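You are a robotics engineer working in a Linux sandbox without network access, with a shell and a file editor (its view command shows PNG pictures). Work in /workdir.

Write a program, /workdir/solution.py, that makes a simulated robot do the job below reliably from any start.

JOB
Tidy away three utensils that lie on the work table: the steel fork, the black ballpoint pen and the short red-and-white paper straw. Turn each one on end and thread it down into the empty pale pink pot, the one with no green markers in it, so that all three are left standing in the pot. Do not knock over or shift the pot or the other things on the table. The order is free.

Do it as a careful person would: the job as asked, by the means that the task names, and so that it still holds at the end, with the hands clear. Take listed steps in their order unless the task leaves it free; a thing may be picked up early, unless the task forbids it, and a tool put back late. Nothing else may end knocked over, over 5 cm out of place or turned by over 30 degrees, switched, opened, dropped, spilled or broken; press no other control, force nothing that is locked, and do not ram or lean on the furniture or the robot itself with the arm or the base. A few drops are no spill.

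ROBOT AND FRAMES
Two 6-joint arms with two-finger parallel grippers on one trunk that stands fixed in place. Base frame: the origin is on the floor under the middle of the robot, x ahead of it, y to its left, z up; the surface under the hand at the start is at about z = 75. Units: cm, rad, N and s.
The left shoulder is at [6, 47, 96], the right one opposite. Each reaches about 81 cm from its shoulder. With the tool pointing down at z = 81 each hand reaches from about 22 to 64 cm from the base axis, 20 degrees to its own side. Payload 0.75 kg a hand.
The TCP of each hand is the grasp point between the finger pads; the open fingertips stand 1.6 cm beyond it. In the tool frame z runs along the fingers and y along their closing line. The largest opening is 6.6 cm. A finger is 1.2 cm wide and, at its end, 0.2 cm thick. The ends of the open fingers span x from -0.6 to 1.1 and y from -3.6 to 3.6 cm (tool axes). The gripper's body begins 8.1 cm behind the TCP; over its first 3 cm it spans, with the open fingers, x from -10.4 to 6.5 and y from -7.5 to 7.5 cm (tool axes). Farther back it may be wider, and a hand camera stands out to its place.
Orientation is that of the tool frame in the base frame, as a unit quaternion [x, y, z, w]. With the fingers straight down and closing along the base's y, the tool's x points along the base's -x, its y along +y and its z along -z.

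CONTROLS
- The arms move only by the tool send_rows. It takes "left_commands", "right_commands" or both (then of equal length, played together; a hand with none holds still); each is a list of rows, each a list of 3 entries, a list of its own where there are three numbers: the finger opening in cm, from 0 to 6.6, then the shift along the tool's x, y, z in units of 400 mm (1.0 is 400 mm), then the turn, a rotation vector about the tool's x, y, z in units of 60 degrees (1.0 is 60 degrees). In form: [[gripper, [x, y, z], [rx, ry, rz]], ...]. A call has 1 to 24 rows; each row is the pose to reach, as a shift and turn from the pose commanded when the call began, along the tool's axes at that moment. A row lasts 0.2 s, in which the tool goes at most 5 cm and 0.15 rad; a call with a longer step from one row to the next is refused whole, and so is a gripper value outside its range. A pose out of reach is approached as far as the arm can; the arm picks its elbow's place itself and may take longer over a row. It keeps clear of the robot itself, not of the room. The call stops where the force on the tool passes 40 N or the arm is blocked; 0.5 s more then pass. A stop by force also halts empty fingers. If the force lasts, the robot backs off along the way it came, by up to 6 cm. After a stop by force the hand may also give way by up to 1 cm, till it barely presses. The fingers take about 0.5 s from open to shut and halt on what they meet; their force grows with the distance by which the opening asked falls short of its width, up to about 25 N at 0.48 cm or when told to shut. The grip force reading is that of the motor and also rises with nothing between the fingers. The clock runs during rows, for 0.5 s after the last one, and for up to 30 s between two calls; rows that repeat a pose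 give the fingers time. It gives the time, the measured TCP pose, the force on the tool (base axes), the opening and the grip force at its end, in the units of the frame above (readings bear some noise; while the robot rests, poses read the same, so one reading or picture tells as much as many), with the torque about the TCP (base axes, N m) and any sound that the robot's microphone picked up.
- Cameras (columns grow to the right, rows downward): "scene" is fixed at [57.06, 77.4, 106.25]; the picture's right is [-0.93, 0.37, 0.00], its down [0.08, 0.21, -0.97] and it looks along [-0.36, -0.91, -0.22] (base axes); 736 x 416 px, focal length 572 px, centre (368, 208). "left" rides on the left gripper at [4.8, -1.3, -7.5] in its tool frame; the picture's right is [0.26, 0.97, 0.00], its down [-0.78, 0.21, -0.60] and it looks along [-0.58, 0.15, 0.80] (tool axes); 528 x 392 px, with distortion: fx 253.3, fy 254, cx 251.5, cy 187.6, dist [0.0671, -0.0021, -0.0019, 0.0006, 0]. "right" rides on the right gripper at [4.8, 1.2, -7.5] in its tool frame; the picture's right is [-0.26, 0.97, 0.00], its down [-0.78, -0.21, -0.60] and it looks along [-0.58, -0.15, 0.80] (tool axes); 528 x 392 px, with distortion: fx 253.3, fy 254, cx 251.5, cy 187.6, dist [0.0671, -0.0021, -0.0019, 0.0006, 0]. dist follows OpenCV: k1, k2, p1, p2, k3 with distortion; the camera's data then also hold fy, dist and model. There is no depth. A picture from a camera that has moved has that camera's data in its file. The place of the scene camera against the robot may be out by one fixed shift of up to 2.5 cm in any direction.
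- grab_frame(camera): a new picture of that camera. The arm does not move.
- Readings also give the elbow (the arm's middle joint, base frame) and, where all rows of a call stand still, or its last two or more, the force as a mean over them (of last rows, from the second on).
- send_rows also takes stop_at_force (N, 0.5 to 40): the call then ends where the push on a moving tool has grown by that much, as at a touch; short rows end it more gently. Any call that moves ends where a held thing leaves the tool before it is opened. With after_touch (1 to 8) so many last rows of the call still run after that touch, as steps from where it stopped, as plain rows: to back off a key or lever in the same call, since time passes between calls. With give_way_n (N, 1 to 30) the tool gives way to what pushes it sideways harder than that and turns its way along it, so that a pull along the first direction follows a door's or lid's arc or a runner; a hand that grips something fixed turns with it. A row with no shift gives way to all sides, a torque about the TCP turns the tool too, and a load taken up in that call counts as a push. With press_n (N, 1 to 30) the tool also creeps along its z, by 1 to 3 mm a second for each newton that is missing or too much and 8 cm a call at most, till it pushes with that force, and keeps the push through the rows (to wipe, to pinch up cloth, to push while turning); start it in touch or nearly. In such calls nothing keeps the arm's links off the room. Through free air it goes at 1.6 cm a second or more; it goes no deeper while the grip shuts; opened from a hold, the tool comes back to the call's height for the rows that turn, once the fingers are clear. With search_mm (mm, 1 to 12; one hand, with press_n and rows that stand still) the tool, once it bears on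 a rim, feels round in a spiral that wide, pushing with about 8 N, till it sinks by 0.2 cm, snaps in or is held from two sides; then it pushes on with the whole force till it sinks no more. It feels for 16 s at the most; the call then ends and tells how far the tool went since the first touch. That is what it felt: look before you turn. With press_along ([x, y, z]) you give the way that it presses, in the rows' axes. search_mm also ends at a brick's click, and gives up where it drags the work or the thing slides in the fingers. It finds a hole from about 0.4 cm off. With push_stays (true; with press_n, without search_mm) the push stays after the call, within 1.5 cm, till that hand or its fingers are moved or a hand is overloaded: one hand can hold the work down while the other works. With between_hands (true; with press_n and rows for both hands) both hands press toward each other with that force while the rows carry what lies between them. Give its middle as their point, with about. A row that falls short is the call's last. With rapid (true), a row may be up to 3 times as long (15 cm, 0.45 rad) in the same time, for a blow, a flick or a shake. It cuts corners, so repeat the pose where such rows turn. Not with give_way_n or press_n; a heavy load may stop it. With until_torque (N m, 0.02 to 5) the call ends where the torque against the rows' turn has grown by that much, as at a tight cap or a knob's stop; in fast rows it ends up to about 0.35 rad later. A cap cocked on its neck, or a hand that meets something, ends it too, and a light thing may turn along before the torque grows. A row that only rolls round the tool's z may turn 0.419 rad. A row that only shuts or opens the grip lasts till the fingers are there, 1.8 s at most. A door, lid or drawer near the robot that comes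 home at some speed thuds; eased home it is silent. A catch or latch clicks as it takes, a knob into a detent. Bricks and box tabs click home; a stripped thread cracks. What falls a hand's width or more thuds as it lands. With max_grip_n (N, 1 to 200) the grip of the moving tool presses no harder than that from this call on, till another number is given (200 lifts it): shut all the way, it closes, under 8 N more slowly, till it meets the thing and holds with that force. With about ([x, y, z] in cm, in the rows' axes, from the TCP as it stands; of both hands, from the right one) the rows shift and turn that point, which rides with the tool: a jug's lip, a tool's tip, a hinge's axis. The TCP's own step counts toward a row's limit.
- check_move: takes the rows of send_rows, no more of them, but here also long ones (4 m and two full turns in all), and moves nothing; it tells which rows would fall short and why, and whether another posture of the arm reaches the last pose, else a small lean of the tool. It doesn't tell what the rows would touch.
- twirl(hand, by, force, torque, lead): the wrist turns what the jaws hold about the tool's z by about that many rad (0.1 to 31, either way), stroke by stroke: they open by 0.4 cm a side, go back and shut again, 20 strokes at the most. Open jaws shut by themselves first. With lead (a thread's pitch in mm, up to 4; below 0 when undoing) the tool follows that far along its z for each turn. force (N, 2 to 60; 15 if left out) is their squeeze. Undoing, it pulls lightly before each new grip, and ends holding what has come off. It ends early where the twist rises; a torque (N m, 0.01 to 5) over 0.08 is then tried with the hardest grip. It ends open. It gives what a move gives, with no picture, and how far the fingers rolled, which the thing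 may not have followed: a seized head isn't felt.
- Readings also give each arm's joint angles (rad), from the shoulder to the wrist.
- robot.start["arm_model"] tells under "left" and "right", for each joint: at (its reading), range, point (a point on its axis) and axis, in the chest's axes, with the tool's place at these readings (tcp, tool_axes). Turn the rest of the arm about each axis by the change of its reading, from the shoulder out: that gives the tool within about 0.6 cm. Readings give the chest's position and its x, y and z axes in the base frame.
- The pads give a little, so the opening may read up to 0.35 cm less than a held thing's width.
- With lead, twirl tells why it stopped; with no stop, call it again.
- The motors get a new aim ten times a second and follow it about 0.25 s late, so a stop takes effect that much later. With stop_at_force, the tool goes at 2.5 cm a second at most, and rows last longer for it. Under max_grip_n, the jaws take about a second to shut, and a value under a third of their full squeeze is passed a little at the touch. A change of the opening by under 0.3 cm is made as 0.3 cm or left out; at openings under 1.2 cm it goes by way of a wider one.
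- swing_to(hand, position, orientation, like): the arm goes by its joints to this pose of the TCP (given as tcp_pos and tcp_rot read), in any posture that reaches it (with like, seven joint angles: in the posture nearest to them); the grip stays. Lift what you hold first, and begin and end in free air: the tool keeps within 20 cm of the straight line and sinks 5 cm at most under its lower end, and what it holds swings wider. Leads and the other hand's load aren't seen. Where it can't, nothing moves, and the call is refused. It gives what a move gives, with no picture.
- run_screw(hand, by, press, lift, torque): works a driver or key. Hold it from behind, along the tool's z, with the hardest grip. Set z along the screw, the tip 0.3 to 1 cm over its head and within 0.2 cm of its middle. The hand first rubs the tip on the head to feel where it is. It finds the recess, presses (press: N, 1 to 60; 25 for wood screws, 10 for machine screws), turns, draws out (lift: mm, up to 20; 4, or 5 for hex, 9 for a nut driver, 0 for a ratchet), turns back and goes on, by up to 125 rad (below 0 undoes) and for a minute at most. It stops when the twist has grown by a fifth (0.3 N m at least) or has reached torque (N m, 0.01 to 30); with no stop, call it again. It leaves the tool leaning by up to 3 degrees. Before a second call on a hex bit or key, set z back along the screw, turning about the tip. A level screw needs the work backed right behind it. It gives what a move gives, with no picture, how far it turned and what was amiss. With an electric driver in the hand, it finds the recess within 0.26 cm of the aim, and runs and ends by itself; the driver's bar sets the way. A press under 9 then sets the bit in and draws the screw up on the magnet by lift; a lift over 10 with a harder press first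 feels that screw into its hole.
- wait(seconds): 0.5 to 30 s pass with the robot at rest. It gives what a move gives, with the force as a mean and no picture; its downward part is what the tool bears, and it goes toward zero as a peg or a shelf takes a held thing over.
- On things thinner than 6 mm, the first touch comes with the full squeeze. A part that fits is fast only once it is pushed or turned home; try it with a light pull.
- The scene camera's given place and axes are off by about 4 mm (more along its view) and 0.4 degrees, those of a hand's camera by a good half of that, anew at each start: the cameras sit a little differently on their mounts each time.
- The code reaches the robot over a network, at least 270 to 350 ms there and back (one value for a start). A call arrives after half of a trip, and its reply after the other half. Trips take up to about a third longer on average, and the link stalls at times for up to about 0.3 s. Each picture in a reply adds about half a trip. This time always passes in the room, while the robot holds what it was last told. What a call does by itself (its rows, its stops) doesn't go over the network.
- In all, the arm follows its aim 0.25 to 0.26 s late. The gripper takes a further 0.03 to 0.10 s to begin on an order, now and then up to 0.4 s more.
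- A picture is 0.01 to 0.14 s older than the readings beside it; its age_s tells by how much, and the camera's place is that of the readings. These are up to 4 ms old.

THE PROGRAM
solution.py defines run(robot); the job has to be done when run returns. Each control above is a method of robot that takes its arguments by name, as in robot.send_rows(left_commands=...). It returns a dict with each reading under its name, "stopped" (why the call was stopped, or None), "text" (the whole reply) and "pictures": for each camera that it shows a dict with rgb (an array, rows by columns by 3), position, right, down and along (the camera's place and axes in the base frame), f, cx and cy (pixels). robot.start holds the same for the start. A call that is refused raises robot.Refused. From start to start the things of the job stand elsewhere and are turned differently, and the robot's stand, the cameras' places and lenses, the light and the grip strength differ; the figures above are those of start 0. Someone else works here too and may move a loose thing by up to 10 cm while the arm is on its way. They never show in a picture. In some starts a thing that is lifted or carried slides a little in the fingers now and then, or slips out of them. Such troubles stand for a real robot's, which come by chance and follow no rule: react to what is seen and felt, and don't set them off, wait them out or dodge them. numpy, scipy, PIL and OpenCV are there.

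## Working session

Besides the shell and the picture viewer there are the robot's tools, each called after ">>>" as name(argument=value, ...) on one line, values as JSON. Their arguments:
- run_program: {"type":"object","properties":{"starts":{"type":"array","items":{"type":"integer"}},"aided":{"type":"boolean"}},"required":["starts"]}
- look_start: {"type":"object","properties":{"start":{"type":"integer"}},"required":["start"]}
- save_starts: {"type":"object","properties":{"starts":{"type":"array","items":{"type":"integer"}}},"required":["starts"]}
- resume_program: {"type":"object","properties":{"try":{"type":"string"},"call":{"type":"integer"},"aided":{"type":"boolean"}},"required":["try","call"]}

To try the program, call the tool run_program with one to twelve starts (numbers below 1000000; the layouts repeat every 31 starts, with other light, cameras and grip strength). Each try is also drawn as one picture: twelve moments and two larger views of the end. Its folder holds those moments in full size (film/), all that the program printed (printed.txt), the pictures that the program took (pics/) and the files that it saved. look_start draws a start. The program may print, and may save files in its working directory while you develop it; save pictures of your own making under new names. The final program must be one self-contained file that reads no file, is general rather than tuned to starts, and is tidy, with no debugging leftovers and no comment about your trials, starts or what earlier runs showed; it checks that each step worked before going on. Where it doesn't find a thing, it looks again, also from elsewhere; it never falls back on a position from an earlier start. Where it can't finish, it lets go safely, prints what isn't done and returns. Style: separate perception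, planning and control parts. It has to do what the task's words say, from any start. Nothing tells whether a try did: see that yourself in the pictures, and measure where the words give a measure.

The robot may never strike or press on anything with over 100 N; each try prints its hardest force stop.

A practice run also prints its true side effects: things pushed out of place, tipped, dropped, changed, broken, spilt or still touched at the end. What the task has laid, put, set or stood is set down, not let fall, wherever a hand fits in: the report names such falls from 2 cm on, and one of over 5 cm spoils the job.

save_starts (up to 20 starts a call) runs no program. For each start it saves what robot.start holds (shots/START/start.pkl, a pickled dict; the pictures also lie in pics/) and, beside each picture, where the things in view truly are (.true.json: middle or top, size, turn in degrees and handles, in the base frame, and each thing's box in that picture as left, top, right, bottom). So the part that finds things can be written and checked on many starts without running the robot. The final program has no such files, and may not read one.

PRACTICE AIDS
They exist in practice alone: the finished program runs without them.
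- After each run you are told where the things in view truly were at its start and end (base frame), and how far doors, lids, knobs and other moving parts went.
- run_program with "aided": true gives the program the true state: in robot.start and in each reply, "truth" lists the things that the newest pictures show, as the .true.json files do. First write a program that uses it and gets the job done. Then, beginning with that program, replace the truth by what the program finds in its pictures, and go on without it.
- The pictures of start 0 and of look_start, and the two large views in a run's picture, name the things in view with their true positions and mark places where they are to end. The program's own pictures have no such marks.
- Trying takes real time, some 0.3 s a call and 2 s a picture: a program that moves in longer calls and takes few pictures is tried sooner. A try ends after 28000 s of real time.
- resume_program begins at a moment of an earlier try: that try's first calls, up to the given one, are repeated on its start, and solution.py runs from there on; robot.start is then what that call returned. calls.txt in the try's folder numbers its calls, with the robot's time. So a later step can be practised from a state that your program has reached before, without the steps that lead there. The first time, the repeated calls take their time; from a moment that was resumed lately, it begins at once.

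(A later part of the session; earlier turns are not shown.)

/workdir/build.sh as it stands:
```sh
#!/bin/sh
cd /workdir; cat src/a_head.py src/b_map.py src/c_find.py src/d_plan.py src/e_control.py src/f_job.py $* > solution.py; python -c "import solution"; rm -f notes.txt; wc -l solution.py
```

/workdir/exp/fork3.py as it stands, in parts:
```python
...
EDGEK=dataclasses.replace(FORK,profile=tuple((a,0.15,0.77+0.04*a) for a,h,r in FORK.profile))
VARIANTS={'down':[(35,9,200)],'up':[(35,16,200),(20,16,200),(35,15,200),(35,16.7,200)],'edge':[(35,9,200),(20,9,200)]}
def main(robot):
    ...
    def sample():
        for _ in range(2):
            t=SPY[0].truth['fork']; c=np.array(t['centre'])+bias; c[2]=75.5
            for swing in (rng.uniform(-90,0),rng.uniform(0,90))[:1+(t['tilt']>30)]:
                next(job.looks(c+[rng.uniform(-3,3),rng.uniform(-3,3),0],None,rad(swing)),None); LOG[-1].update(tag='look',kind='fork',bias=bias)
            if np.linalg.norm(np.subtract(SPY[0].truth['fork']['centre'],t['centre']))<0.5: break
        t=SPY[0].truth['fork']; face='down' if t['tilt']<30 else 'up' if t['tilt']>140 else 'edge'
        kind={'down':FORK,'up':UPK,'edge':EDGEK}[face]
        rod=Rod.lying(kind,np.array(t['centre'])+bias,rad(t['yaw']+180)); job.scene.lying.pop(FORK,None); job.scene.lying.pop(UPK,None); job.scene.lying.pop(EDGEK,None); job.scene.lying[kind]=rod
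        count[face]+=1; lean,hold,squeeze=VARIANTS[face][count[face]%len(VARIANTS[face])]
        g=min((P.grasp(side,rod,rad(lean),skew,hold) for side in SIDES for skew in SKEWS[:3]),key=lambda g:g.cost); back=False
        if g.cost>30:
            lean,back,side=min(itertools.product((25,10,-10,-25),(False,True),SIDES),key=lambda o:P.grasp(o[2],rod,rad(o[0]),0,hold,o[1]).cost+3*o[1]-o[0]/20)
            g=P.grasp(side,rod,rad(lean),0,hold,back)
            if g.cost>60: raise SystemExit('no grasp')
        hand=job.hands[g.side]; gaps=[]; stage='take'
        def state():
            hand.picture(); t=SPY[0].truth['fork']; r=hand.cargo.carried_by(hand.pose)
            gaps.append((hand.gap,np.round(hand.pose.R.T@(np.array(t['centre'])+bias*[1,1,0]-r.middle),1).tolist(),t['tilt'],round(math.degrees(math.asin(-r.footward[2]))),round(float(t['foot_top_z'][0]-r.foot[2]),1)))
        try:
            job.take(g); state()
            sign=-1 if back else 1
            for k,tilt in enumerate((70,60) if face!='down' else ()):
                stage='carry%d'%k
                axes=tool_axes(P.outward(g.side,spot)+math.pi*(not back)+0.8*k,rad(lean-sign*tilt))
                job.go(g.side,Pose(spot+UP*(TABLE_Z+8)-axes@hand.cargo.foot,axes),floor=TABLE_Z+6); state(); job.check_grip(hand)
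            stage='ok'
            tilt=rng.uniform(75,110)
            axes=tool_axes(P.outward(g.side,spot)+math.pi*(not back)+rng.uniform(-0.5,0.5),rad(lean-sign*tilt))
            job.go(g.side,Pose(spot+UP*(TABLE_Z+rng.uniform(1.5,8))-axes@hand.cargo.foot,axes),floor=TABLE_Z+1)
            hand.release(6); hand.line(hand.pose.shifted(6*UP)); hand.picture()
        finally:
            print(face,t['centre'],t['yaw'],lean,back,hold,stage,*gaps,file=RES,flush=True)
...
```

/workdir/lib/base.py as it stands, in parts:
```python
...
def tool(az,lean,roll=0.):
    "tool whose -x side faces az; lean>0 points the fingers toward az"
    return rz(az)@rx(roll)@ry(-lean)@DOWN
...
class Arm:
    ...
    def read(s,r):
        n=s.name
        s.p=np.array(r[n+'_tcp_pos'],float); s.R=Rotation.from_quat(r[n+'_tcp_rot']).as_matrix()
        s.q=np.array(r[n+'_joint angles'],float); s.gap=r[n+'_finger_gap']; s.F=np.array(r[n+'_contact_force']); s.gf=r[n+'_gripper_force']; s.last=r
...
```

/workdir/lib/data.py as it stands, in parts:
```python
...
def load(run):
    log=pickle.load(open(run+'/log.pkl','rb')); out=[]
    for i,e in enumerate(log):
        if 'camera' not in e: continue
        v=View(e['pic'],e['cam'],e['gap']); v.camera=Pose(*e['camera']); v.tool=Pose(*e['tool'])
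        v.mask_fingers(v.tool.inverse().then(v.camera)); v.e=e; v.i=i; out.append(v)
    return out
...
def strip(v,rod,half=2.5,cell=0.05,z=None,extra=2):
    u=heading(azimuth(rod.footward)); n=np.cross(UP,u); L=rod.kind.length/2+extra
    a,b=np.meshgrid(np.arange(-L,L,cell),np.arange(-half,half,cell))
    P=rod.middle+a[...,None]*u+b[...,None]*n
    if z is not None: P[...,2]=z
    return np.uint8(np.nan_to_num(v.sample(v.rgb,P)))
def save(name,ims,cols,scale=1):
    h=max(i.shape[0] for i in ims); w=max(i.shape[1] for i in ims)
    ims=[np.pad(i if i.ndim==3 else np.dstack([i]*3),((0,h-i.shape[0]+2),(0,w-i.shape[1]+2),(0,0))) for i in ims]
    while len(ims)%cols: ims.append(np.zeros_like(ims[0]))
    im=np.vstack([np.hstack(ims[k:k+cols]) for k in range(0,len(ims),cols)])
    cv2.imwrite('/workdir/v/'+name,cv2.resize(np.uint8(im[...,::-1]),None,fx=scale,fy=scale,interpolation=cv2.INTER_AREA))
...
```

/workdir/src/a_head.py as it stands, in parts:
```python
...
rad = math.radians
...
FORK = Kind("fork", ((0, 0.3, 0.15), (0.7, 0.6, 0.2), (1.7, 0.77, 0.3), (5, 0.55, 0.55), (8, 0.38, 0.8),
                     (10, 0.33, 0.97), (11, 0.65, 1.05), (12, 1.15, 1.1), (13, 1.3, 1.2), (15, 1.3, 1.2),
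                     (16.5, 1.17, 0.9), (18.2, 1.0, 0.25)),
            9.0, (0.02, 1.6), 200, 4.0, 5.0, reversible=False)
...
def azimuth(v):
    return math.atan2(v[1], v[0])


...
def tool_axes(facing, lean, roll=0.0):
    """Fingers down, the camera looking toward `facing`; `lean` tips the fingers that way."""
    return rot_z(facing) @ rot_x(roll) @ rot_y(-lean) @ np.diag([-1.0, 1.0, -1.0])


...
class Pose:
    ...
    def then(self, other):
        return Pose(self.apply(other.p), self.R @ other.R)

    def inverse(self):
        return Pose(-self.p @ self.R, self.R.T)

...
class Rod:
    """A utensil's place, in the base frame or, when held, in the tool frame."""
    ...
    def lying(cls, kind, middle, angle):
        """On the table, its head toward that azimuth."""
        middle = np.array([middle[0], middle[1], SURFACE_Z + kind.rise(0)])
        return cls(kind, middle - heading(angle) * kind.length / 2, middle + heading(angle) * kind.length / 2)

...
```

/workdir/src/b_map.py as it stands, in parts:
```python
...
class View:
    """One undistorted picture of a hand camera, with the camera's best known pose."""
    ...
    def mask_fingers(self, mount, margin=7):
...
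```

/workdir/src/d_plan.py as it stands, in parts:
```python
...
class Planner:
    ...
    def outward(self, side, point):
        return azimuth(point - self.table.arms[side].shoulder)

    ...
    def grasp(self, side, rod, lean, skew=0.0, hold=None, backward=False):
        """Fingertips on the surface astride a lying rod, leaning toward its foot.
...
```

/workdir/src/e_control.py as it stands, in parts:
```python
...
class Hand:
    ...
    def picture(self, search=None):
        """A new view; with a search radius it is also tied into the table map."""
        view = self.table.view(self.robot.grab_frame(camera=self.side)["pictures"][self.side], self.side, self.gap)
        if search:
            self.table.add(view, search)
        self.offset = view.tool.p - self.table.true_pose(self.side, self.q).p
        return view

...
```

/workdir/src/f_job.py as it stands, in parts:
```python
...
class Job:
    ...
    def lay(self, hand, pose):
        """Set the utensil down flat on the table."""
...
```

```bash
cd /workdir; python - <<'E'
s=open('exp/fork3.py').read()
s=s.replace("VARIANTS={'down':[(35,9,200)],'up':[(35,16,200),(20,16,200),(35,15,200),(35,16.7,200)]","DOWNK=dataclasses.replace(FORK,gaps=(0.02,2.9),opening=4.6)\nVARIANTS={'down':[(35,9,200),(35,14.7,200),(35,16,200)],'up':[(35,16.3,200)]")
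s=s.replace("'down':FORK,'up'","'down':DOWNK,'up'").replace("job.scene.lying.pop(FORK,None);","job.scene.lying.pop(FORK,None); job.scene.lying.pop(DOWNK,None);")
s=s.replace("enumerate((70,60) if face!='down' else ())","enumerate((70,60,70))").replace("+0.8*k,","+0.8*(k%2),")
a=s.index("            tilt=rng.uniform(75,110)"); b=s.index("        finally:")
s=s[:a]+"""            axes=tool_axes(P.outward(g.side,spot)+math.pi*(not back)*(lean>0)*0+rng.uniform(-0.7,0.7),rad(lean))
            place=Rod.lying(kind,spot+[rng.uniform(0,4),rng.uniform(0,6),0],azimuth(-axes[:,0])+math.pi*(not back))
            job.lay(hand,P.grasp(g.side,place,rad(lean),0,hold,back).pose); hand.picture()
"""+s[b:]
open('exp/fork4.py','w').write(s)
E
./build.sh exp/dev.py exp/fork4.py
```

```text
1795 solution.py
```

>>> run_program(starts=[63,67,68,69,71,73], aided=true)

```text
start 63: the program ran to its end; ended at 988 s after 518 calls; force stops 2, the hardest at 40 N; side effects: none; picture: runs/021_start63/film.png
truly, at the start (base frame, cm): fork middle [45.1, -3.5, 75.8], turned 0.0 degrees; pot top [34.0, 10.4, 75.7], turned 180.0 degrees; ballpoint pen middle [30.9, 38.4, 75.4], turned -63.0 degrees; paper straw middle [58.0, 12.3, 75.6], turned 174.0 degrees; pen pot middle [34.0, 10.4, 79.4], turned 180.0 degrees; record card middle [54.8, 1.4, 75.1], turned -88.0 degrees; used glove middle [54.1, 29.8, 76.4]; scent menu middle [57.0, 29.7, 75.1], turned -88.0 degrees; instruction card middle [58.5, 16.3, 75.2], turned -90.0 degrees; scent menu middle [59.0, 17.0, 75.1], turned -91.0 degrees; metal sheet middle [58.3, 22.4, 75.0], turned -89.0 degrees; jigger middle [67.3, -0.3, 79.3], turned -90.0 degrees; ink pad middle [51.0, 57.5, 75.8], turned -90.0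 degrees
truly, at the end (base frame, cm): fork middle [56.9, -9.4, 75.3], turned 65.0 degrees; pot top [34.0, 10.4, 75.7], turned 180.0 degrees; ballpoint pen middle [30.9, 38.4, 75.4], turned -63.0 degrees; paper straw middle [58.0, 12.3, 75.6], turned 174.0 degrees; spray bottle middle [67.5, -24.4, 79.0], turned -50.0 degrees; record card middle [54.8, 1.7, 75.1], turned -88.0 degrees; wipe sachet middle [70.9, -8.3, 75.1], turned 172.0 degrees; rubber stamp middle [44.5, 68.5, 78.9], turned -90.0 degrees; jigger middle [67.3, -0.3, 79.3], turned -90.0 degrees; ink pad middle [51.0, 57.5, 75.8], turned -90.0 degrees; pen pot middle [34.0, 10.4, 79.4], turned 180.0 degrees; metal sheet middle [57.9, -58.8, 75.1], turned -93.0 degrees; dial middle [47.0, 77.5, 79.8], turned to 0.0 degrees (shut 0.0, open 355.0); crumpled tissue middle [74.0, -0.3, 76.3]; used glove middle [54.1, 29.8, 76.4]; kitchen timer middle [47.0, 77.5, 76.7], turned -90.0 degrees
truly, parts that move: dial turns from 0 (shut) to 355 (open) degrees: 0 at the start, 0 to 0 on the way, 0 at the end; spray button slides from 0 (shut) to 4 (open) mm: -0 at the start, -0 to -0 on the way, -0 at the end
sample: the right arm was stopped: stopped in row 8 (right hand): the held thing left the tool; the commanded pose is now the measured one
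sample: the left arm was stopped: stopped in row 4 (left hand): the force on the tool passed its limit at 40 N (the readings are from after the stop); the commanded pose is now the measured one
sample: the left arm was stopped: stopped in row 3 (left hand): the force on the tool passed its limit at 40 N (the readings are from after the stop); the commanded pose is now the measured one
backing off: the left arm was stopped: stopped in row 5 (left hand): the held thing left the tool; the commanded pose is now the measured one
sample: the right arm was stopped: stopped in row 6 (right hand): the held thing left the tool; the commanded pose is now the measured one
sample: the right arm was stopped: stopped in row 4 (right hand): the held thing left the tool; the commanded pose is now the measured one
sample: the right arm was stopped: stopped in row 5 (right hand): the held thing left the tool; the commanded pose is now the measured one
sample: the right arm was stopped: stopped in row 4 (right hand): the held thing left the tool; the commanded pose is now the measured one
sample: the right arm was stopped: stopped in row 17 (right hand): the held thing left the tool; the commanded pose is now the measured one

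start 67: the program crashed; ended at 521 s after 297 calls; force stops 0; side effects: fork was dropped, not set down; picture: runs/021_start67/film.png
truly, at the start (base frame, cm): fork middle [45.1, -3.5, 75.8], turned 0.0 degrees; pot top [37.9, 14.2, 75.7], turned 70.0 degrees; ballpoint pen middle [35.0, 41.1, 75.4], turned 9.0 degrees; paper straw middle [55.9, 16.1, 75.6], turned -165.0 degrees; used glove middle [54.1, 29.8, 76.4]; pen pot middle [37.9, 14.2, 79.4], turned 70.0 degrees; scent menu middle [57.0, 29.7, 75.1], turned -88.0 degrees; metal sheet middle [58.3, 22.4, 75.0], turned -89.0 degrees; ink pad middle [51.0, 57.5, 75.8], turned -90.0 degrees; instruction card middle [58.5, 16.3, 75.2], turned -90.0 degrees; scent menu middle [59.0, 17.0, 75.1], turned -91.0 degrees; mixing glass middle [74.1, 29.6, 83.2], turned -90.0 degrees; rubber stamp middle [44.5, 68.5, 78.9], turned -90.0 degrees; record card middle [54.8, 1.4, 75.1], turned -88.0 degrees; scent strip middle [68.2, 14.1, 75.2], turned 95.0 degrees; putty lump middle [74.4, 47.2, 75.9], turned 16.0 degrees
truly, at the end (base frame, cm): fork middle [65.9, -12.8, 75.3], turned -122.0 degrees; pot top [37.9, 14.2, 75.7], turned 70.0 degrees; ballpoint pen middle [35.0, 41.1, 75.4], turned 9.0 degrees; paper straw middle [55.9, 16.1, 75.6], turned -165.0 degrees; spray button middle [67.5, -24.4, 85.4], slid to -0.0 (shut 0.0, open 0.4); spray head middle [67.5, -24.4, 80.1], turned -50.0 degrees; spray bottle middle [67.5, -24.4, 79.0], turned -50.0 degrees; wipe sachet middle [71.1, -8.3, 75.1], turned 171.0 degrees; jigger middle [67.3, -0.2, 79.3], turned -90.0 degrees; record card middle [54.8, 1.4, 75.1], turned -88.0 degrees; scent strip middle [68.3, -39.9, 78.3],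 turned -120.0 degrees; dish with the black cherry strip middle [71.8, -36.1, 76.5], turned -90.0 degrees; crumpled tissue middle [74.0, -0.2, 76.3]; scent strip middle [71.2, -40.2, 77.9], turned -100.0 degrees; scent strip middle [80.3, -8.3, 77.0], turned -157.0 degrees; scent strip middle [82.1, -10.9, 78.1], turned -121.0 degrees
truly, parts that move: dial turns from 0 (shut) to 355 (open) degrees: 0 at the start, 0 to 0 on the way, 0 at the end; spray button slides from 0 (shut) to 4 (open) mm: -0 at the start, -0 to -0 on the way, -0 at the end
sample: the fingers missed it
sample: the right arm was stopped: stopped in row 9 (right hand): the held thing left the tool; the commanded pose is now the measured one
sample: the right arm was stopped: stopped in row 24 (right hand): the held thing left the tool; the commanded pose is now the measured one
sample: the right arm was stopped: stopped in row 21 (right hand): the held thing left the tool; the commanded pose is now the measured one
no grasp

start 68: the program ran to its end; ended at 1136 s after 579 calls; force stops 0; side effects: none; picture: runs/021_start68/film.png
truly, at the start (base frame, cm): fork middle [45.1, -18.5, 75.8], turned 0.0 degrees; pot top [24.7, -3.8, 75.7], turned -131.0 degrees; ballpoint pen middle [26.8, 10.2, 75.4], turned 145.0 degrees; paper straw middle [53.1, -0.9, 75.6], turned -46.0 degrees; pen pot middle [24.7, -3.8, 79.4], turned -131.0 degrees; record card middle [54.8, -13.6, 75.1], turned -88.0 degrees; used glove middle [54.1, 14.8, 76.4]; scent menu middle [57.0, 14.7, 75.1], turned -88.0 degrees; metal sheet middle [58.3, 7.4, 75.0], turned -89.0 degrees; instruction card middle [58.5, 1.3, 75.2], turned -90.0 degrees; scent menu middle [59.0, 2.0, 75.1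], turned -91.0 degrees; jigger middle [67.3, -15.3, 79.3], turned -90.0 degrees; spray button middle [67.5, -39.4, 85.4], slid to -0.0 (shut 0.0, open 0.4); spray head middle [67.5, -39.4, 80.1], turned -50.0 degrees; spray bottle middle [67.5, -39.4, 79.0], turned -50.0 degrees; wipe sachet middle [70.9, -23.3, 75.1], turned 172.0 degrees
truly, at the end (base frame, cm): fork middle [42.4, -27.7, 75.7], turned 39.0 degrees; pot top [24.7, -3.8, 75.7], turned -131.0 degrees; ballpoint pen middle [26.8, 10.2, 75.4], turned 145.0 degrees; paper straw middle [53.1, -0.9, 75.6], turned -46.0 degrees; record card middle [54.8, -13.6, 75.1], turned -88.0 degrees; spray head middle [67.5, -39.4, 80.1], turned -50.0 degrees; spray bottle middle [67.5, -39.4, 79.0], turned -50.0 degrees; spray button middle [67.5, -39.4, 85.4], slid to -0.0 (shut 0.0, open 0.4); pen pot middle [24.7, -3.8, 79.4], turned -131.0 degrees; rubber stamp middle [44.5, 53.5, 78.9], turned -90.0 degrees; jigger middle [67.3, -15.3, 79.3], turned -90.0 degrees; wipe sachet middle [70.9, -23.3, 75.1], turned 172.0 degrees; dial middle [47.0, 62.5, 79.8], turned to 0.0 degrees (shut 0.0, open 355.0); kitchen timer middle [47.0, 62.5, 76.7], turned -90.0 degrees; ink pad middle [51.0, 42.5, 75.8], turned -90.0 degrees; scent strip middle [68.3, -54.9, 78.3], turned -120.0 degrees
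truly, parts that move: spray button slides from 0 (shut) to 4 (open) mm: -0 at the start, -0 to -0 on the way, -0 at the end; dial turns from 0 (shut) to 355 (open) degrees: 0 at the start, 0 to 0 on the way, 0 at the end; kitchen scale tare button slides from 0 (shut) to 2 (open) mm: -0 at the start, -0 to -0 on the way, -0 at the end
sample: the right arm was stopped: stopped in row 7 (right hand): the held thing left the tool; the commanded pose is now the measured one
sample: the right arm was stopped: stopped in row 5 (right hand): the held thing left the tool; the commanded pose is now the measured one
sample: the right arm was stopped: stopped in row 5 (right hand): the held thing left the tool; the commanded pose is now the measured one
sample: the right arm was stopped: stopped in row 2 (right hand): the held thing left the tool; the commanded pose is now the measured one

start 69: the program ran to its end; ended at 1325 s after 620 calls; force stops 2, the hardest at 58 N; side effects: none; picture: runs/021_start69/film.png
truly, at the start (base frame, cm): fork middle [45.1, -3.5, 75.8], turned 0.0 degrees; pot top [35.6, 18.8, 75.7], turned -18.0 degrees; ballpoint pen middle [22.7, 29.8, 75.4], turned -125.0 degrees; paper straw middle [63.3, 14.9, 75.6], turned 124.0 degrees; pen pot middle [35.6, 18.8, 79.4], turned -18.0 degrees; used glove middle [54.1, 29.8, 76.4]; record card middle [54.8, 1.4, 75.1], turned -88.0 degrees; scent menu middle [57.0, 29.7, 75.1], turned -88.0 degrees; metal sheet middle [58.3, 22.4, 75.0], turned -89.0 degrees; instruction card middle [58.5, 16.3, 75.2], turned -90.0 degrees; scent menu middle [59.0, 17.0, 75.1], turned -91.0 degrees; jigger middle [67.3, -0.3, 79.3], turned -90.0 degrees; ink pad middle [51.0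, 57.5, 75.8], turned -90.0 degrees; spray button middle [67.5, -24.4, 85.4], slid to -0.0 (shut 0.0, open 0.4); spray head middle [67.5, -24.4, 80.1], turned -50.0 degrees; scent strip middle [68.2, 14.1, 75.2], turned 95.0 degrees
truly, at the end (base frame, cm): fork middle [43.1, -21.3, 75.7], turned 1.0 degrees; ballpoint pen middle [22.7, 29.8, 75.4], turned -125.0 degrees; paper straw middle [63.3, 14.9, 75.6], turned 124.0 degrees; spray head middle [68.2, -25.2, 80.1], turned -51.0 degrees; spray bottle middle [68.2, -25.2, 79.0], turned -51.0 degrees; spray button middle [68.2, -25.2, 85.4], slid to -0.0 (shut 0.0, open 0.4); record card middle [54.8, 1.4, 75.1], turned -88.0 degrees; wipe sachet middle [70.9, -8.3, 75.1], turned 172.0 degrees; jigger middle [67.3, -0.3, 79.3], turned -90.0 degrees; dish with the black cherry strip middle [71.8, -36.1, 76.5], turned -90.0 degrees; scent strip middle [71.2, -40.3, 77.9], turned -100.0 degrees; candle jar middle [60.5, -50.9, 79.8], turned -25.0 degrees; scent strip middle [72.5, -40.5, 78.0], turned -97.0 degrees; crumpled tissue middle [74.0, -0.3, 76.3]; rubber stamp middle [44.5, 68.5, 78.9], turned -90.0 degrees; ink pad middle [51.0, 57.5, 75.8], turned -90.0 degrees
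truly, parts that move: spray button slides from 0 (shut) to 4 (open) mm: -0 at the start, -0 to -0 on the way, -0 at the end; dial turns from 0 (shut) to 355 (open) degrees: 0 at the start, 0 to 0 on the way, 0 at the end
sample: the right arm was stopped: stopped in row 12 (right hand): the arm was blocked (hand on something outside); the commanded pose is now the measured one
backing off: the right arm was stopped: stopped in row 5 (right hand): the force on the tool passed its limit at 58 N (the readings are from after the stop); the commanded pose is now the measured one
sample: the right arm was stopped: stopped in row 19 (right hand): the held thing left the tool; the commanded pose is now the measured one
sample: the right arm was stopped: stopped in row 12 (right hand): the force on the tool passed its limit at 48 N (the readings are from after the stop); the commanded pose is now the measured one
sample: the right arm was stopped: stopped in row 15 (right hand): the held thing left the tool; the commanded pose is now the measured one

start 71: the program ran to its end; ended at 1093 s after 567 calls; force stops 1, the hardest at 40 N; side effects: none; picture: runs/021_start71/film.png
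truly, at the start (base frame, cm): fork middle [45.1, -8.5, 75.8], turned 0.0 degrees; pot top [28.7, 3.3, 75.7], turned 96.0 degrees; ballpoint pen middle [38.1, 20.0, 75.4], turned -154.0 degrees; paper straw middle [62.3, 12.1, 75.6], turned -46.0 degrees; used glove middle [54.1, 24.8, 76.4]; scent menu middle [57.0, 24.7, 75.1], turned -88.0 degrees; pen pot middle [28.7, 3.3, 79.4], turned 96.0 degrees; metal sheet middle [58.3, 17.4, 75.0], turned -89.0 degrees; scent menu middle [59.0, 12.0, 75.1], turned -91.0 degrees; instruction card middle [58.5, 11.3, 75.2], turned -90.0 degrees; ink pad middle [51.0, 52.5, 75.8], turned -90.0 degrees; mixing glass middle [74.1, 24.6, 83.2], turned -90.0 degrees; record card middle [54.8, -3.6, 75.1], turned -88.0 degrees; scent strip middle [68.2, 9.1, 75.2], turned 95.0 degrees; wick middle [77.0, 12.1, 81.8], turned -90.0 degrees; putty lump middle [74.4, 42.2, 75.9], turned 16.0 degrees
truly, at the end (base frame, cm): fork middle [41.1, -23.2, 76.1], turned 48.0 degrees; pot top [28.7, 3.3, 75.7], turned 96.0 degrees; ballpoint pen middle [38.1, 20.0, 75.4], turned -154.0 degrees; paper straw middle [62.3, 12.1, 75.6], turned -46.0 degrees; record card middle [54.8, -3.4, 75.1], turned -88.0 degrees; spray head middle [67.5, -29.4, 80.1], turned -50.0 degrees; spray bottle middle [67.5, -29.4, 79.0], turned -50.0 degrees; spray button middle [67.5, -29.4, 85.4], slid to -0.0 (shut 0.0, open 0.4); pen pot middle [28.7, 3.3, 79.4], turned 96.0 degrees; jigger middle [67.3, -5.2, 79.3], turned -90.0 degrees; wipe sachet middle [70.9, -13.3, 75.1], turned 172.0 degrees; dish with the black cherry strip middle [71.8, -41.1, 76.5], turned -90.0 degrees; rubber stamp middle [44.5, 63.5, 78.9], turned -90.0 degrees; crumpled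 tissue middle [74.0, -5.2, 76.3]; ink pad middle [51.0, 52.5, 75.8], turned -90.0 degrees; instruction card middle [58.5, 11.3, 75.2], turned -90.0 degrees
truly, parts that move: dial turns from 0 (shut) to 355 (open) degrees: 0 at the start, 0 to 0 on the way, 0 at the end; spray button slides from 0 (shut) to 4 (open) mm: -0 at the start, -0 to -0 on the way, -0 at the end
sample: the right arm was stopped: stopped in row 7 (right hand): the held thing left the tool; the commanded pose is now the measured one
sample: the right arm was stopped: stopped in row 4 (right hand): the force on the tool passed its limit at 40 N (the readings are from after the stop); the commanded pose is now the measured one
sample: the right arm was stopped: stopped in row 5 (right hand): the held thing left the tool; the commanded pose is now the measured one
sample: the right arm was stopped: stopped in row 6 (right hand): the held thing left the tool; the commanded pose is now the measured one
sample: it is no longer between the fingers

start 73: the program ran to its end; ended at 1143 s after 583 calls; force stops 0; side effects: none; picture: runs/021_start73/film.png
truly, at the start (base frame, cm): fork middle [50.1, -3.5, 75.8], turned 0.0 degrees; pot top [34.4, 9.5, 75.7], turned 172.0 degrees; ballpoint pen middle [38.5, 26.3, 75.4], turned 160.0 degrees; paper straw middle [58.8, 17.7, 75.6], turned -84.0 degrees; pen pot middle [34.4, 9.5, 79.4], turned 172.0 degrees; used glove middle [59.1, 29.8, 76.4]; scent menu middle [62.0, 29.7, 75.1], turned -88.0 degrees; metal sheet middle [63.3, 22.4, 75.0], turned -89.0 degrees; record card middle [59.8, 1.4, 75.1], turned -88.0 degrees; ink pad middle [56.0, 57.5, 75.8], turned -90.0 degrees; instruction card middle [63.5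, 16.3, 75.2], turned -90.0 degrees; scent menu middle [64.0, 17.0, 75.1], turned -91.0 degrees; rubber stamp middle [49.5, 68.5, 78.9], turned -90.0 degrees; mixing glass middle [79.1, 29.6, 83.2], turned -90.0 degrees; jigger middle [72.3, -0.3, 79.3], turned -90.0 degrees; spray button middle [72.5, -24.4, 85.4], slid to -0.0 (shut 0.0, open 0.4)
truly, at the end (base frame, cm): fork middle [41.4, -23.5, 76.1], turned 22.0 degrees; pot top [34.4, 9.5, 75.7], turned 172.0 degrees; ballpoint pen middle [38.5, 26.3, 75.4], turned 160.0 degrees; paper straw middle [58.8, 17.7, 75.6], turned -84.0 degrees; spray head middle [72.5, -24.4, 80.1], turned -50.0 degrees; spray button middle [72.5, -24.4, 85.4], slid to -0.0 (shut 0.0, open 0.4); spray bottle middle [72.5, -24.4, 79.0], turned -50.0 degrees; record card middle [59.8, 1.7, 75.1], turned -88.0 degrees; pen pot middle [34.4, 9.5, 79.4], turned 172.0 degrees; scent strip middle [73.3, -39.9, 78.3], turned -120.0 degrees; dish with the black cherry strip middle [76.8, -36.1, 76.5], turned -90.0 degrees; wipe sachet middle [75.9, -8.3, 75.1], turned 172.0 degrees; candle jar middle [68.9, -50.1, 79.8], turned -20.0 degrees; jigger middle [72.3, -0.3, 79.3], turned -90.0 degrees; scent strip middle [76.2, -40.3, 77.9], turned -100.0 degrees; ink pad middle [56.0, 57.5, 75.8], turned -90.0 degrees
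truly, parts that move: spray button slides from 0 (shut) to 4 (open) mm: -0 at the start, -0 to -0 on the way, -0 at the end
sample: the right arm was stopped: stopped in row 5 (right hand): the held thing left the tool; the commanded pose is now the measured one
```

```bash
cd /workdir; python - <<'E'
import glob,re
rows=[]
for f in sorted(glob.glob('runs/021_start*/res.txt')):
    for l in open(f):
        face=l.split()[0]; m=re.search(r'\] (\S+) (\S+) (True|False) (\S+) (\w+)(.*)',l)
        st=re.findall(r'\(([\d.]+), \[([^\]]*)\], (\d+), (-?\d+), (\S+)\)',m[6])
        rows.append((face,m[4],f[14:16],m[2],m[5],' '.join('%s:%s/%s'%(s[0],s[2],s[3]) for s in st)))
for r in sorted(rows): print(*r)
E
```

```text
down 14.7 63 35 ok 2.47:0/4 2.47:72/74 2.47:62/64 2.47:72/74
down 14.7 67 35 carry0 2.45:1/3
down 14.7 68 35 ok 2.46:0/4 2.46:70/74 2.46:60/64 2.46:70/74
down 14.7 69 35 ok 2.45:0/4 2.45:69/73 2.45:61/64 2.45:72/74
down 14.7 69 35 ok 2.45:0/4 2.45:71/74 2.45:60/64 2.45:71/74
down 14.7 71 35 ok 2.46:0/3 2.46:71/73 2.46:61/64 2.46:71/73
down 16 63 35 ok 2.47:0/3 2.47:71/73 2.47:62/63 2.47:71/73
down 16 67 35 ok 2.45:0/3 2.45:70/73 2.45:60/63 2.45:70/73
down 16 69 35 ok 0.71:1/1 0.71:72/73 0.71:60/63 0.71:70/73
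down 16 69 35 ok 2.45:1/3 2.45:70/73 2.45:61/63 2.45:71/73
down 16 71 35 ok 2.42:6/2 2.42:72/72 2.4:62/63 2.4:72/72
down 16 71 35 take 
down 16 73 35 carry0 2.39:8/3
down 9 63 35 carry2 0.78:0/5 0.78:68/75 0.08:86/64
down 9 67 35 take 
down 9 68 35 ok 0.8:1/4 0.8:71/75 0.8:60/65 0.8:70/75
down 9 69 35 ok 0.78:0/4 0.78:70/75 0.78:59/65 0.78:70/75
down 9 69 35 ok 0.78:1/3 0.78:71/75 0.78:60/65 0.78:71/75
down 9 71 35 ok 0.82:2/3 0.78:70/74 0.06:86/65 0.06:81/74
down 9 71 35 take 
edge 9 63 20 ok 0.08:90/4 0.08:81/72 0.08:85/63 0.08:81/71
edge 9 63 20 ok 0.08:91/3 0.08:82/72 0.08:85/63 0.08:82/72
edge 9 63 35 carry0 0.08:91/3
edge 9 63 35 ok 0.08:90/2 0.08:83/72 0.08:85/62 0.08:83/72
edge 9 68 20 take 
edge 9 68 35 ok 0.06:89/2 0.06:88/72 0.06:86/62 0.06:88/72
edge 9 68 35 ok 0.06:91/3 0.06:93/72 0.03:92/62 0.03:93/72
edge 9 69 20 carry2 0.07:90/2 0.07:88/72 0.07:86/62
edge 9 69 20 ok 0.07:90/2 0.07:88/73 0.07:86/62 0.07:89/72
edge 9 69 35 ok 0.07:92/0 0.07:87/72 0.07:86/62 0.07:88/72
edge 9 69 35 take 
edge 9 71 20 carry0 0.06:89/2 0.0:81/72
edge 9 73 20 ok 0.08:89/2 0.08:89/73 0.08:86/62 0.08:89/72
edge 9 73 20 ok 0.08:89/2 0.08:89/73 0.08:86/62 0.08:89/72
edge 9 73 20 ok 0.08:90/2 0.08:89/72 0.08:86/62 0.08:89/72
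edge 9 73 20 ok 0.08:90/2 0.08:89/72 0.08:86/63 0.08:90/72
edge 9 73 20 ok 0.08:90/2 0.08:89/73 0.08:86/62 0.08:89/72
edge 9 73 35 ok 0.08:89/1 0.08:88/72 0.08:86/62 0.08:88/73
edge 9 73 35 ok 0.08:89/2 0.08:88/72 0.08:86/62 0.08:88/72
edge 9 73 35 ok 0.08:90/1 0.08:88/72 0.08:87/62 0.08:88/73
edge 9 73 35 ok 0.08:91/1 0.08:88/72 0.08:86/62 0.08:88/73
edge 9 73 35 ok 0.08:91/1 0.08:88/72 0.08:86/63 0.08:88/72
edge 9 73 35 ok 0.08:92/1 0.08:88/73 0.08:86/62 0.08:88/72
up 16.3 63 35 carry0 2.47:171/0
up 16.3 63 35 carry0 2.47:175/0
up 16.3 63 35 carry0 2.47:175/1
up 16.3 63 35 carry0 2.47:176/1
up 16.3 63 35 ok 0.13:89/4 0.13:110/71 0.13:110/62 0.13:110/71
up 16.3 67 10 carry0 2.46:174/3
up 16.3 67 35 carry0 2.42:175/1
up 16.3 67 35 ok 2.43:175/2 2.43:105/71 2.43:115/62 2.43:105/71
up 16.3 67 35 ok 2.45:175/1 2.43:102/72 2.43:112/62 2.43:102/72
up 16.3 68 35 carry0 2.37:170/1
up 16.3 68 35 carry2 2.4:175/0 2.34:110/72 2.34:119/62
up 16.3 68 35 ok 2.43:175/2 2.43:104/72 2.43:114/62 2.43:104/72
up 16.3 68 35 ok 2.46:175/0 2.43:102/72 2.43:112/62 2.43:102/72
up 16.3 68 35 ok 2.46:175/1 2.46:104/72 2.43:109/62 2.43:98/72
up 16.3 68 35 ok 2.46:175/1 2.46:104/72 2.43:112/62 2.4:100/72
up 16.3 68 35 ok 2.46:176/1 2.46:104/72 2.43:110/62 2.43:99/72
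up 16.3 69 25 ok 2.45:175/2 2.41:99/72 2.38:109/62 2.35:100/72
up 16.3 69 25 take 
up 16.3 71 35 carry2 2.45:175/1 2.42:103/71 2.42:112/62
up 16.3 71 35 ok 2.42:175/1 2.38:110/72 2.38:119/62 2.38:110/71
up 16.3 71 35 ok 2.45:175/1 2.43:102/71 2.43:112/62 2.43:102/71
up 16.3 71 35 ok 2.45:175/1 2.45:100/71 2.45:110/62 2.43:98/71
up 16.3 71 35 ok 2.46:175/0 2.46:104/71 2.46:113/62 2.46:104/71
up 16.3 71 35 take 
```

```bash
cd /workdir; grep -h -B4 -A2 "passed its limit\|blocked" runs/021_start*/notes.txt | cut -c1-200
```

```text
 99    carry gap 2.47 true-pred(tool) [ 0.07 -0.54  0.65] tilt 72 pred 74 foot z 78.6 pred 79.3
101    carry gap 2.47 true-pred(tool) [ 0.26 -0.25  0.73] tilt 62 pred 64 foot z 77.2 pred 78.0
103    carry gap 2.47 true-pred(tool) [ 0.03 -0.48  0.67] tilt 72 pred 74 foot z 81.4 pred 82.1
103 lay [ 36.04 -20.68  76.9 ]
108 send_rows STOPPED stopped in row 4 (left hand): the force on the tool passed its limit at 40 N (the readings are from after the stop); the commanded pose is now the measured one
110 lay [32.36 -8.98 76.9 ]
120   touch [-0.05 -0.07  0.02  0.   -0.02] back [ 0.01  0.   -0.  ] F [-4.6, 12.8, 3.2] miss [ 0.02 -0.45  0.52]
--
150    carry gap 2.47 true-pred(tool) [-0.17 -0.33  0.38] tilt 71 pred 73 foot z 78.4 pred 79.0
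152    carry gap 2.47 true-pred(tool) [ 0.13 -0.14  0.65] tilt 62 pred 63 foot z 76.7 pred 77.5
154    carry gap 2.47 true-pred(tool) [-0.09 -0.46  0.55] tilt 71 pred 73 foot z 78.3 pred 79.0
154 lay [ 33.97 -20.74  76.9 ]
159 send_rows STOPPED stopped in row 3 (left hand): the force on the tool passed its limit at 40 N (the readings are from after the stop); the commanded pose is now the measured one
161 lay [30.96 -8.34 76.9 ]
162 send_rows STOPPED stopped in row 5 (left hand): the held thing left the tool; the commanded pose is now the measured one
--
175 lay [ 43.24 -27.64  76.9 ]
212   touch [-0.02 -0.03 -0.08 -0.13 -0.22 -0.12 -0.21 -0.16 -0.03 -0.16 -0.22 -0.17 -0.15 -0.26 -0.11  0.02 -0.29 -0.16  0.02 -0.23  0.01 -0.11 -0.21 -0.13 -0.2  -0.17 -0.17 -0.08  0.   -0.01 -0.01] 
213    carry gap 0.07 true-pred(tool) [0.18 0.18 0.74] tilt 94 pred 8 foot z 74.4 pred 75.5
221 grasp fork right lean 35 cost 4.9
266 send_rows STOPPED stopped in row 12 (right hand): the arm was blocked (hand on something outside); the commanded pose is now the measured one
268 send_rows STOPPED stopped in row 5 (right hand): the force on the tool passed its limit at 58 N (the readings are from after the stop); the commanded pose is now the measured one
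275 grasp fork right lean 20 cost 2.1
292   touch [-0.22 -0.14 -0.12 -0.14 -0.13 -0.06 -0.22 -0.01 -0.   -0.01] back [ 0. -0.  0.] F [-0.3, -1.7, 3.6] miss [-0.06  0.09 -0.44]
--
396    carry gap 0.07 true-pred(tool) [ 0.04 -0.28  1.03] tilt 86 pred 62 foot z 81.9 pred 83.0
398 send_rows STOPPED stopped in row 19 (right hand): the held thing left the tool; the commanded pose is now the measured one
399    carry gap 0.0 true-pred(tool) [-3.25  4.3  22.59] tilt 175 pred 73 foot z 73.7 pred 83.6
408 grasp fork right lean 25 cost 20.6
430 send_rows STOPPED stopped in row 12 (right hand): the force on the tool passed its limit at 48 N (the readings are from after the stop); the commanded pose is now the measured one
437 grasp fork right lean 25 cost 20.6
450   touch [-0.08 -0.21 -0.16 -0.18 -0.12  0.    0.01 -0.01] back [-0.01  0.    0.01] F [-19.7, -8.5, 4.8] miss [-0.09  0.02 -0.34]
--
196 lay [ 35.58 -27.26  76.9 ]
212   touch [-0.19 -0.17 -0.06 -0.14 -0.12 -0.09 -0.12 -0.09 -0.02  0.    0.02] back [0.03 0.05 0.  ] F [-6.9, -2.3, 6.3] miss [ 0.7   0.76 -0.05]
213    carry gap 2.4 true-pred(tool) [ 0.24 -0.31 -0.91] tilt 169 pred 0 foot z 74.8 pred 75.6
221 grasp fork right lean 35 cost 2.4
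267 send_rows STOPPED stopped in row 4 (right hand): the force on the tool passed its limit at 40 N (the readings are from after the stop); the commanded pose is now the measured one
277 grasp fork right lean 35 cost 2.4
293   touch [-0.17 -0.13 -0.17 -0.11 -0.17 -0.13 -0.12 -0.03 -0.03  0.01] back [-0.01 -0.01 -0.03] F [-12.3, -7.8, 6.0] miss [ 0.54  0.28 -0.19]
```

```bash
cd /workdir; sed -n '/^175 lay/,/^292/p' runs/021_start69/notes.txt | cut -c1-330; sed -n 176,270p runs/021_start69/calls.txt | tr '\n' ';' | cut -c1-2500; echo;  sed -n '/^196 lay/,/^293/p' runs/021_start71/notes.txt | cut -c1-330; cat runs/021_start69/res.txt | cut -c1-70; cat runs/021_start71/res.txt | cut -c1-70
```

```text
175 lay [ 43.24 -27.64  76.9 ]
212   touch [-0.02 -0.03 -0.08 -0.13 -0.22 -0.12 -0.21 -0.16 -0.03 -0.16 -0.22 -0.17 -0.15 -0.26 -0.11  0.02 -0.29 -0.16  0.02 -0.23  0.01 -0.11 -0.21 -0.13 -0.2  -0.17 -0.17 -0.08  0.   -0.01 -0.01] back [-0.71 -0.16  0.05] F [7.9, 3.5, -10.5] miss [-1.68  0.23  0.82]
213    carry gap 0.07 true-pred(tool) [0.18 0.18 0.74] tilt 94 pred 8 foot z 74.4 pred 75.5
221 grasp fork right lean 35 cost 4.9
266 send_rows STOPPED stopped in row 12 (right hand): the arm was blocked (hand on something outside); the commanded pose is now the measured one
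268 send_rows STOPPED stopped in row 5 (right hand): the force on the tool passed its limit at 58 N (the readings are from after the stop); the commanded pose is now the measured one
275 grasp fork right lean 20 cost 2.1
292   touch [-0.22 -0.14 -0.12 -0.14 -0.13 -0.06 -0.22 -0.01 -0.   -0.01] back [ 0. -0.  0.] F [-0.3, -1.7, 3.6] miss [-0.06  0.09 -0.44]
176 354.0 s send_rows;177 355.0 s send_rows;178 356.4 s send_rows;179 357.4 s send_rows;180 358.5 s send_rows;181 359.7 s send_rows;182 360.9 s send_rows;183 362.2 s send_rows;184 363.4 s send_rows;185 364.6 s send_rows;186 365.8 s send_rows;187 367.0 s send_rows;188 368.2 s send_rows;189 369.5 s send_rows;190 370.7 s send_rows;191 371.9 s send_rows;192 373.1 s send_rows;193 374.3 s send_rows;194 375.5 s send_rows;195 376.7 s send_rows;196 377.9 s send_rows;197 379.1 s send_rows;198 380.4 s send_rows;199 381.6 s send_rows;200 382.8 s send_rows;201 384.0 s send_rows;202 385.2 s send_rows;203 386.4 s send_rows;204 387.6 s send_rows;205 388.8 s send_rows;206 390.1 s send_rows;207 391.3 s send_rows;208 392.5 s send_rows;209 393.8 s send_rows;210 395.0 s send_rows;211 396.2 s send_rows;212 397.2 s send_rows;213 397.5 s grab_frame;214 400.3 s send_rows;215 401.9 s send_rows;216 402.2 s grab_frame;217 404.2 s send_rows;218 404.5 s grab_frame;219 410.6 s send_rows;220 413.3 s send_rows;221 413.6 s grab_frame;222 419.7 s send_rows;223 425.4 s send_rows;224 427.2 s send_rows;225 432.4 s send_rows;226 438.1 s send_rows;227 443.7 s send_rows;228 449.3 s send_rows;229 454.9 s send_rows;230 458.9 s send_rows;231 464.6 s send_rows;232 470.2 s send_rows;233 474.2 s send_rows;234 478.0 s send_rows;235 479.1 s send_rows;236 479.4 s grab_frame;237 484.0 s send_rows;238 485.2 s send_rows;239 486.4 s send_rows;240 487.4 s send_rows;241 493.0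 s send_rows;242 498.6 s send_rows;243 502.1 s send_rows;244 503.1 s send_rows;245 508.7 s send_rows;246 514.4 s send_rows;247 520.0 s send_rows;248 524.4 s send_rows;249 525.8 s send_rows;250 531.4 s send_rows;251 537.0 s send_rows;252 542.6 s send_rows;253 548.2 s send_rows;254 551.7 s send_rows;255 552.9 s send_rows;256 554.1 s send_rows;257 555.3 s send_rows;258 556.5 s send_rows;259 562.1 s send_rows;260 567.7 s send_rows;261 573.3 s send_rows;262 579.0 s send_rows;263 584.6 s send_rows;264 590.2 s send_rows;265 595.9 s send_rows;266 599.0 s send_rows;267 604.7 s send_rows;268 606.3 s send_rows;269 612.2 s send_rows;270 613.2 s send_rows;

196 lay [ 35.58 -27.26  76.9 ]
212   touch [-0.19 -0.17 -0.06 -0.14 -0.12 -0.09 -0.12 -0.09 -0.02  0.    0.02] back [0.03 0.05 0.  ] F [-6.9, -2.3, 6.3] miss [ 0.7   0.76 -0.05]
213    carry gap 2.4 true-pred(tool) [ 0.24 -0.31 -0.91] tilt 169 pred 0 foot z 74.8 pred 75.6
221 grasp fork right lean 35 cost 2.4
267 send_rows STOPPED stopped in row 4 (right hand): the force on the tool passed its limit at 40 N (the readings are from after the stop); the commanded pose is now the measured one
277 grasp fork right lean 35 cost 2.4
293   touch [-0.17 -0.13 -0.17 -0.11 -0.17 -0.13 -0.12 -0.03 -0.03  0.01] back [-0.01 -0.01 -0.03] F [-12.3, -7.8, 6.0] miss [ 0.54  0.28 -0.19]
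down [45.1, -3.5, 75.8] 0.0 35 False 14.7 ok (2.45, [-0.2, -0.2, -0.2]
down [42.5, -25.6, 75.7] 24.0 35 False 16 ok (0.71, [4.7, 0.0, -3.7], 
down [35.3, -23.3, 75.7] 15.0 35 False 9 ok (0.78, [-0.2, 0.0, -0.0], 
edge [41.5, -27.8, 76.1] 33.0 35 False 9 take
edge [41.5, -27.8, 76.1] 33.0 20 False 9 ok (0.07, [-0.1, -0.1, -0.3],
edge [42.3, -23.3, 76.1] 56.0 35 False 9 ok (0.07, [-0.1, -0.0, -0.1],
edge [41.1, -27.5, 76.1] 12.0 20 False 9 carry2 (0.07, [-0.0, -0.1, -0
up [58.6, -23.0, 75.3] -153.0 25 True 16.3 take
up [58.6, -23.0, 75.3] -153.0 25 True 16.3 ok (2.45, [-0.1, 0.1, -0.1]
down [45.0, -49.1, 75.7] -113.0 35 False 14.7 ok (2.45, [-0.1, -0.1, -
down [41.7, -23.3, 75.7] -1.0 35 False 16 ok (2.45, [-0.2, -0.3, -0.3]
down [41.7, -24.8, 75.7] -2.0 35 False 9 ok (0.78, [0.0, -0.1, -0.0], 
down [45.1, -8.5, 75.8] 0.0 35 False 16 ok (2.42, [-0.3, -0.3, -0.0], 
down [41.1, -26.0, 75.7] 20.0 35 False 9 take
up [41.5, -24.2, 75.3] 13.0 35 False 16.3 ok (2.45, [0.2, 0.1, 0.2], 1
up [40.0, -25.0, 75.3] 62.0 35 False 16.3 ok (2.45, [0.1, 0.2, 0.1], 1
up [42.1, -23.7, 75.3] 26.0 35 False 16.3 take
up [42.1, -23.7, 75.3] 26.0 35 False 16.3 ok (2.46, [0.1, 0.3, 0.1], 1
up [42.3, -23.0, 75.3] 34.0 35 False 16.3 ok (2.42, [-0.5, -0.2, -0.3]
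up [43.7, -23.6, 75.3] 43.0 35 False 16.3 carry2 (2.45, [0.1, 0.0, 0.1
down [42.6, -18.0, 75.7] 53.0 35 False 14.7 ok (2.46, [0.1, 0.1, 0.0],
down [41.7, -24.6, 75.7] 40.0 35 False 16 take
down [41.8, -24.6, 75.7] 40.0 35 False 9 ok (0.82, [-0.0, 0.2, 0.1], 2
edge [41.3, -23.5, 76.1] 54.0 20 False 9 carry0 (0.06, [0.1, 0.3, -0.1
```

```bash
cd /workdir; cat > solution.py <<'E'
def run(robot):
    print(robot.start['right_joint angles'], robot.start['right_tcp_pos'], robot.start['right_tcp_rot'])
    m=robot.start.get('arm_model')
    if m: print(m['right']['range'])
E
```

```text
(no output)
```

>>> resume_program(try="021_start69", call=224)

```text
start 69: the program ran to its end; ended at 427 s after 0 calls; force stops 0; side effects: none; picture: runs/022_start69/film.png
truly, at the start (base frame, cm): fork middle [45.1, -3.5, 75.8], turned 0.0 degrees; pot top [35.6, 18.8, 75.7], turned -18.0 degrees; ballpoint pen middle [22.7, 29.8, 75.4], turned -125.0 degrees; paper straw middle [63.3, 14.9, 75.6], turned 124.0 degrees; pen pot middle [35.6, 18.8, 79.4], turned -18.0 degrees; used glove middle [54.1, 29.8, 76.4]; record card middle [54.8, 1.4, 75.1], turned -88.0 degrees; scent menu middle [57.0, 29.7, 75.1], turned -88.0 degrees; metal sheet middle [58.3, 22.4, 75.0], turned -89.0 degrees; instruction card middle [58.5, 16.3, 75.2], turned -90.0 degrees; scent menu middle [59.0, 17.0, 75.1], turned -91.0 degrees; jigger middle [67.3, -0.3, 79.3], turned -90.0 degrees; ink pad middle [51.0, 57.5, 75.8], turned -90.0 degrees; spray button middle [67.5, -24.4, 85.4], slid to -0.0 (shut 0.0, open 0.4); spray head middle [67.5, -24.4, 80.1], turned -50.0 degrees; scent strip middle [68.2, 14.1, 75.2], turned 95.0 degrees
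truly, at the end (base frame, cm): fork middle [41.5, -27.8, 76.1], turned 33.0 degrees; pot top [35.6, 18.8, 75.7], turned -18.0 degrees; ballpoint pen middle [22.7, 29.8, 75.4], turned -125.0 degrees; paper straw middle [63.3, 14.9, 75.6], turned 124.0 degrees; spray button middle [67.5, -24.4, 85.4], slid to -0.0 (shut 0.0, open 0.4); spray head middle [67.5, -24.4, 80.1], turned -50.0 degrees; spray bottle middle [67.5, -24.4, 79.0], turned -50.0 degrees; dish with the black cherry strip middle [71.8, -36.1, 76.5], turned -90.0 degrees; rubber stamp middle [44.5, 68.5, 78.9], turned -90.0 degrees; ink pad middle [51.0, 57.5, 75.8], turned -90.0 degrees; wipe sachet middle [70.9, -8.3, 75.1], turned 172.0 degrees; record card middle [54.8, 1.4, 75.1], turned -88.0 degrees; jigger middle [67.3, -0.3, 79.3], turned -90.0 degrees; pen pot middle [35.6, 18.8, 79.4], turned -18.0 degrees; dial middle [47.0, 77.5, 79.8], turned to 0.0 degrees (shut 0.0, open 355.0); paper towel middle [84.4, -30.1, 75.0], its own corners [[91.5, -23.6, 75.0], [76.7, -24.4, 75.0], [77.3, -36.6, 75.0], [92.1, -35.8, 75.0]], 100% lying open
truly, parts that move: spray button slides from 0 (shut) to 4 (open) mm: -0 at the start, -0 to -0 on the way, -0 at the end; dial turns from 0 (shut) to 355 (open) degrees: 0 at the start, 0 to 0 on the way, 0 at the end
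[0.059, 0.269, 0.0, 1.695, -2.129, -1.279, 3.054] [47.84, -28.26, 100.33] [0.098, 0.883, 0.458, -0.038]
[[-3.05433, 3.05433], [-1.81514, 1.22173], [0.0, 0.0], [0.03491, 3.10669], [-3.05433, 3.05433], [-1.8326, 2.19911], [-3.05433, 3.05433]]
```

```bash
cd /workdir; cat > lib/t31.py <<'E'
import sys
sys.path.insert(0,'lib'); from data import *
out=[]
for run in sorted(glob.glob('runs/02[01]_*'))+['runs/019_start75','runs/019_start77','runs/019_start81']:
    if not os.path.exists(run+'/log.pkl'): continue
    log=pickle.load(open(run+'/log.pkl','rb'))
    bias=next((e['bias'] for e in log if 'bias' in e),None)
    if bias is None: bias=np.array({'75':(0.68,0.03,0),'77':(0.04,-0.14,0),'81':(0.04,0.35,0)}[run[-2:]])
    n=0
    for e in log:
        if 'pic' not in e or 'camera' not in e: continue
        t=e['truth'].get('fork')
        if t['centre'][2]>76.3: continue
        face='down' if t['tilt']<30 else 'up' if t['tilt']>140 else 'edge'
        if '019' in run and (face!='edge' or e['n']>260): continue
        if '019' not in run and e.get('tag') not in('look','above'): continue
        e=dict(e,face=face,run=run[5:],bias=bias,t=t); e.pop('truth'); out.append(e)
pickle.dump(out,open('keep/postures.pkl','wb'))
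import collections; print(collections.Counter((e['face'],e.get('tag'),e['run'][:3]) for e in out))
E
python lib/t31.py; ls -la keep/postures.pkl
cat >> lib/data.py <<'E'
def postures():
    out=[]
    for e in pickle.load(open('/workdir/keep/postures.pkl','rb')):
        v=View(e['pic'],e['cam'],e['gap']); v.camera=Pose(*e['camera']); v.tool=Pose(*e['tool']); v.mask_fingers(v.tool.inverse().then(v.camera)); e.pop('pic'); v.e=e
        v.c=np.array(e['t']['centre'])+e['bias']*[1,1,0]; v.face=e['face']; v.yaw=rad(e['t']['yaw']); out.append(v)
    return out
E
cat > lib/t32.py <<'E'
import sys
sys.path.insert(0,'lib'); from data import *
V=postures(); ims=[]
for face,n in (('edge',24),('up',8),('down',4)):
    vs=[v for v in V if v.face==face and v.e.get('tag')=='look' and v.e['run'][:3]!='019']
    for v in vs[::max(1,len(vs)//n)][:n]:
        rod=Rod.lying(FORK,v.c,v.yaw+math.pi)
        ims.append(strip(v,rod,half=3,cell=0.065,z=75.9))
save('post.png',ims,3)
E
python lib/t32.py
```

```text
Counter({('edge', None, '019'): 102, ('up', 'look', '020'): 56, ('up', 'look', '021'): 50, ('edge', 'look', '021'): 46, ('down', 'look', '021'): 32, ('edge', 'inspect', '019'): 29, ('down', 'look', '020'): 28, ('up', 'above', '020'): 27, ('up', 'above', '021'): 24, ('edge', 'above', '021'): 23, ('down', 'above', '020'): 20, ('down', 'above', '021'): 20, ('edge', 'look', '019'): 9, ('edge', 'look', '020'): 2, ('edge', 'above', '020'): 1})
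-rw-r--r-- 1 agent agent 291823326 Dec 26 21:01 keep/postures.pkl
```

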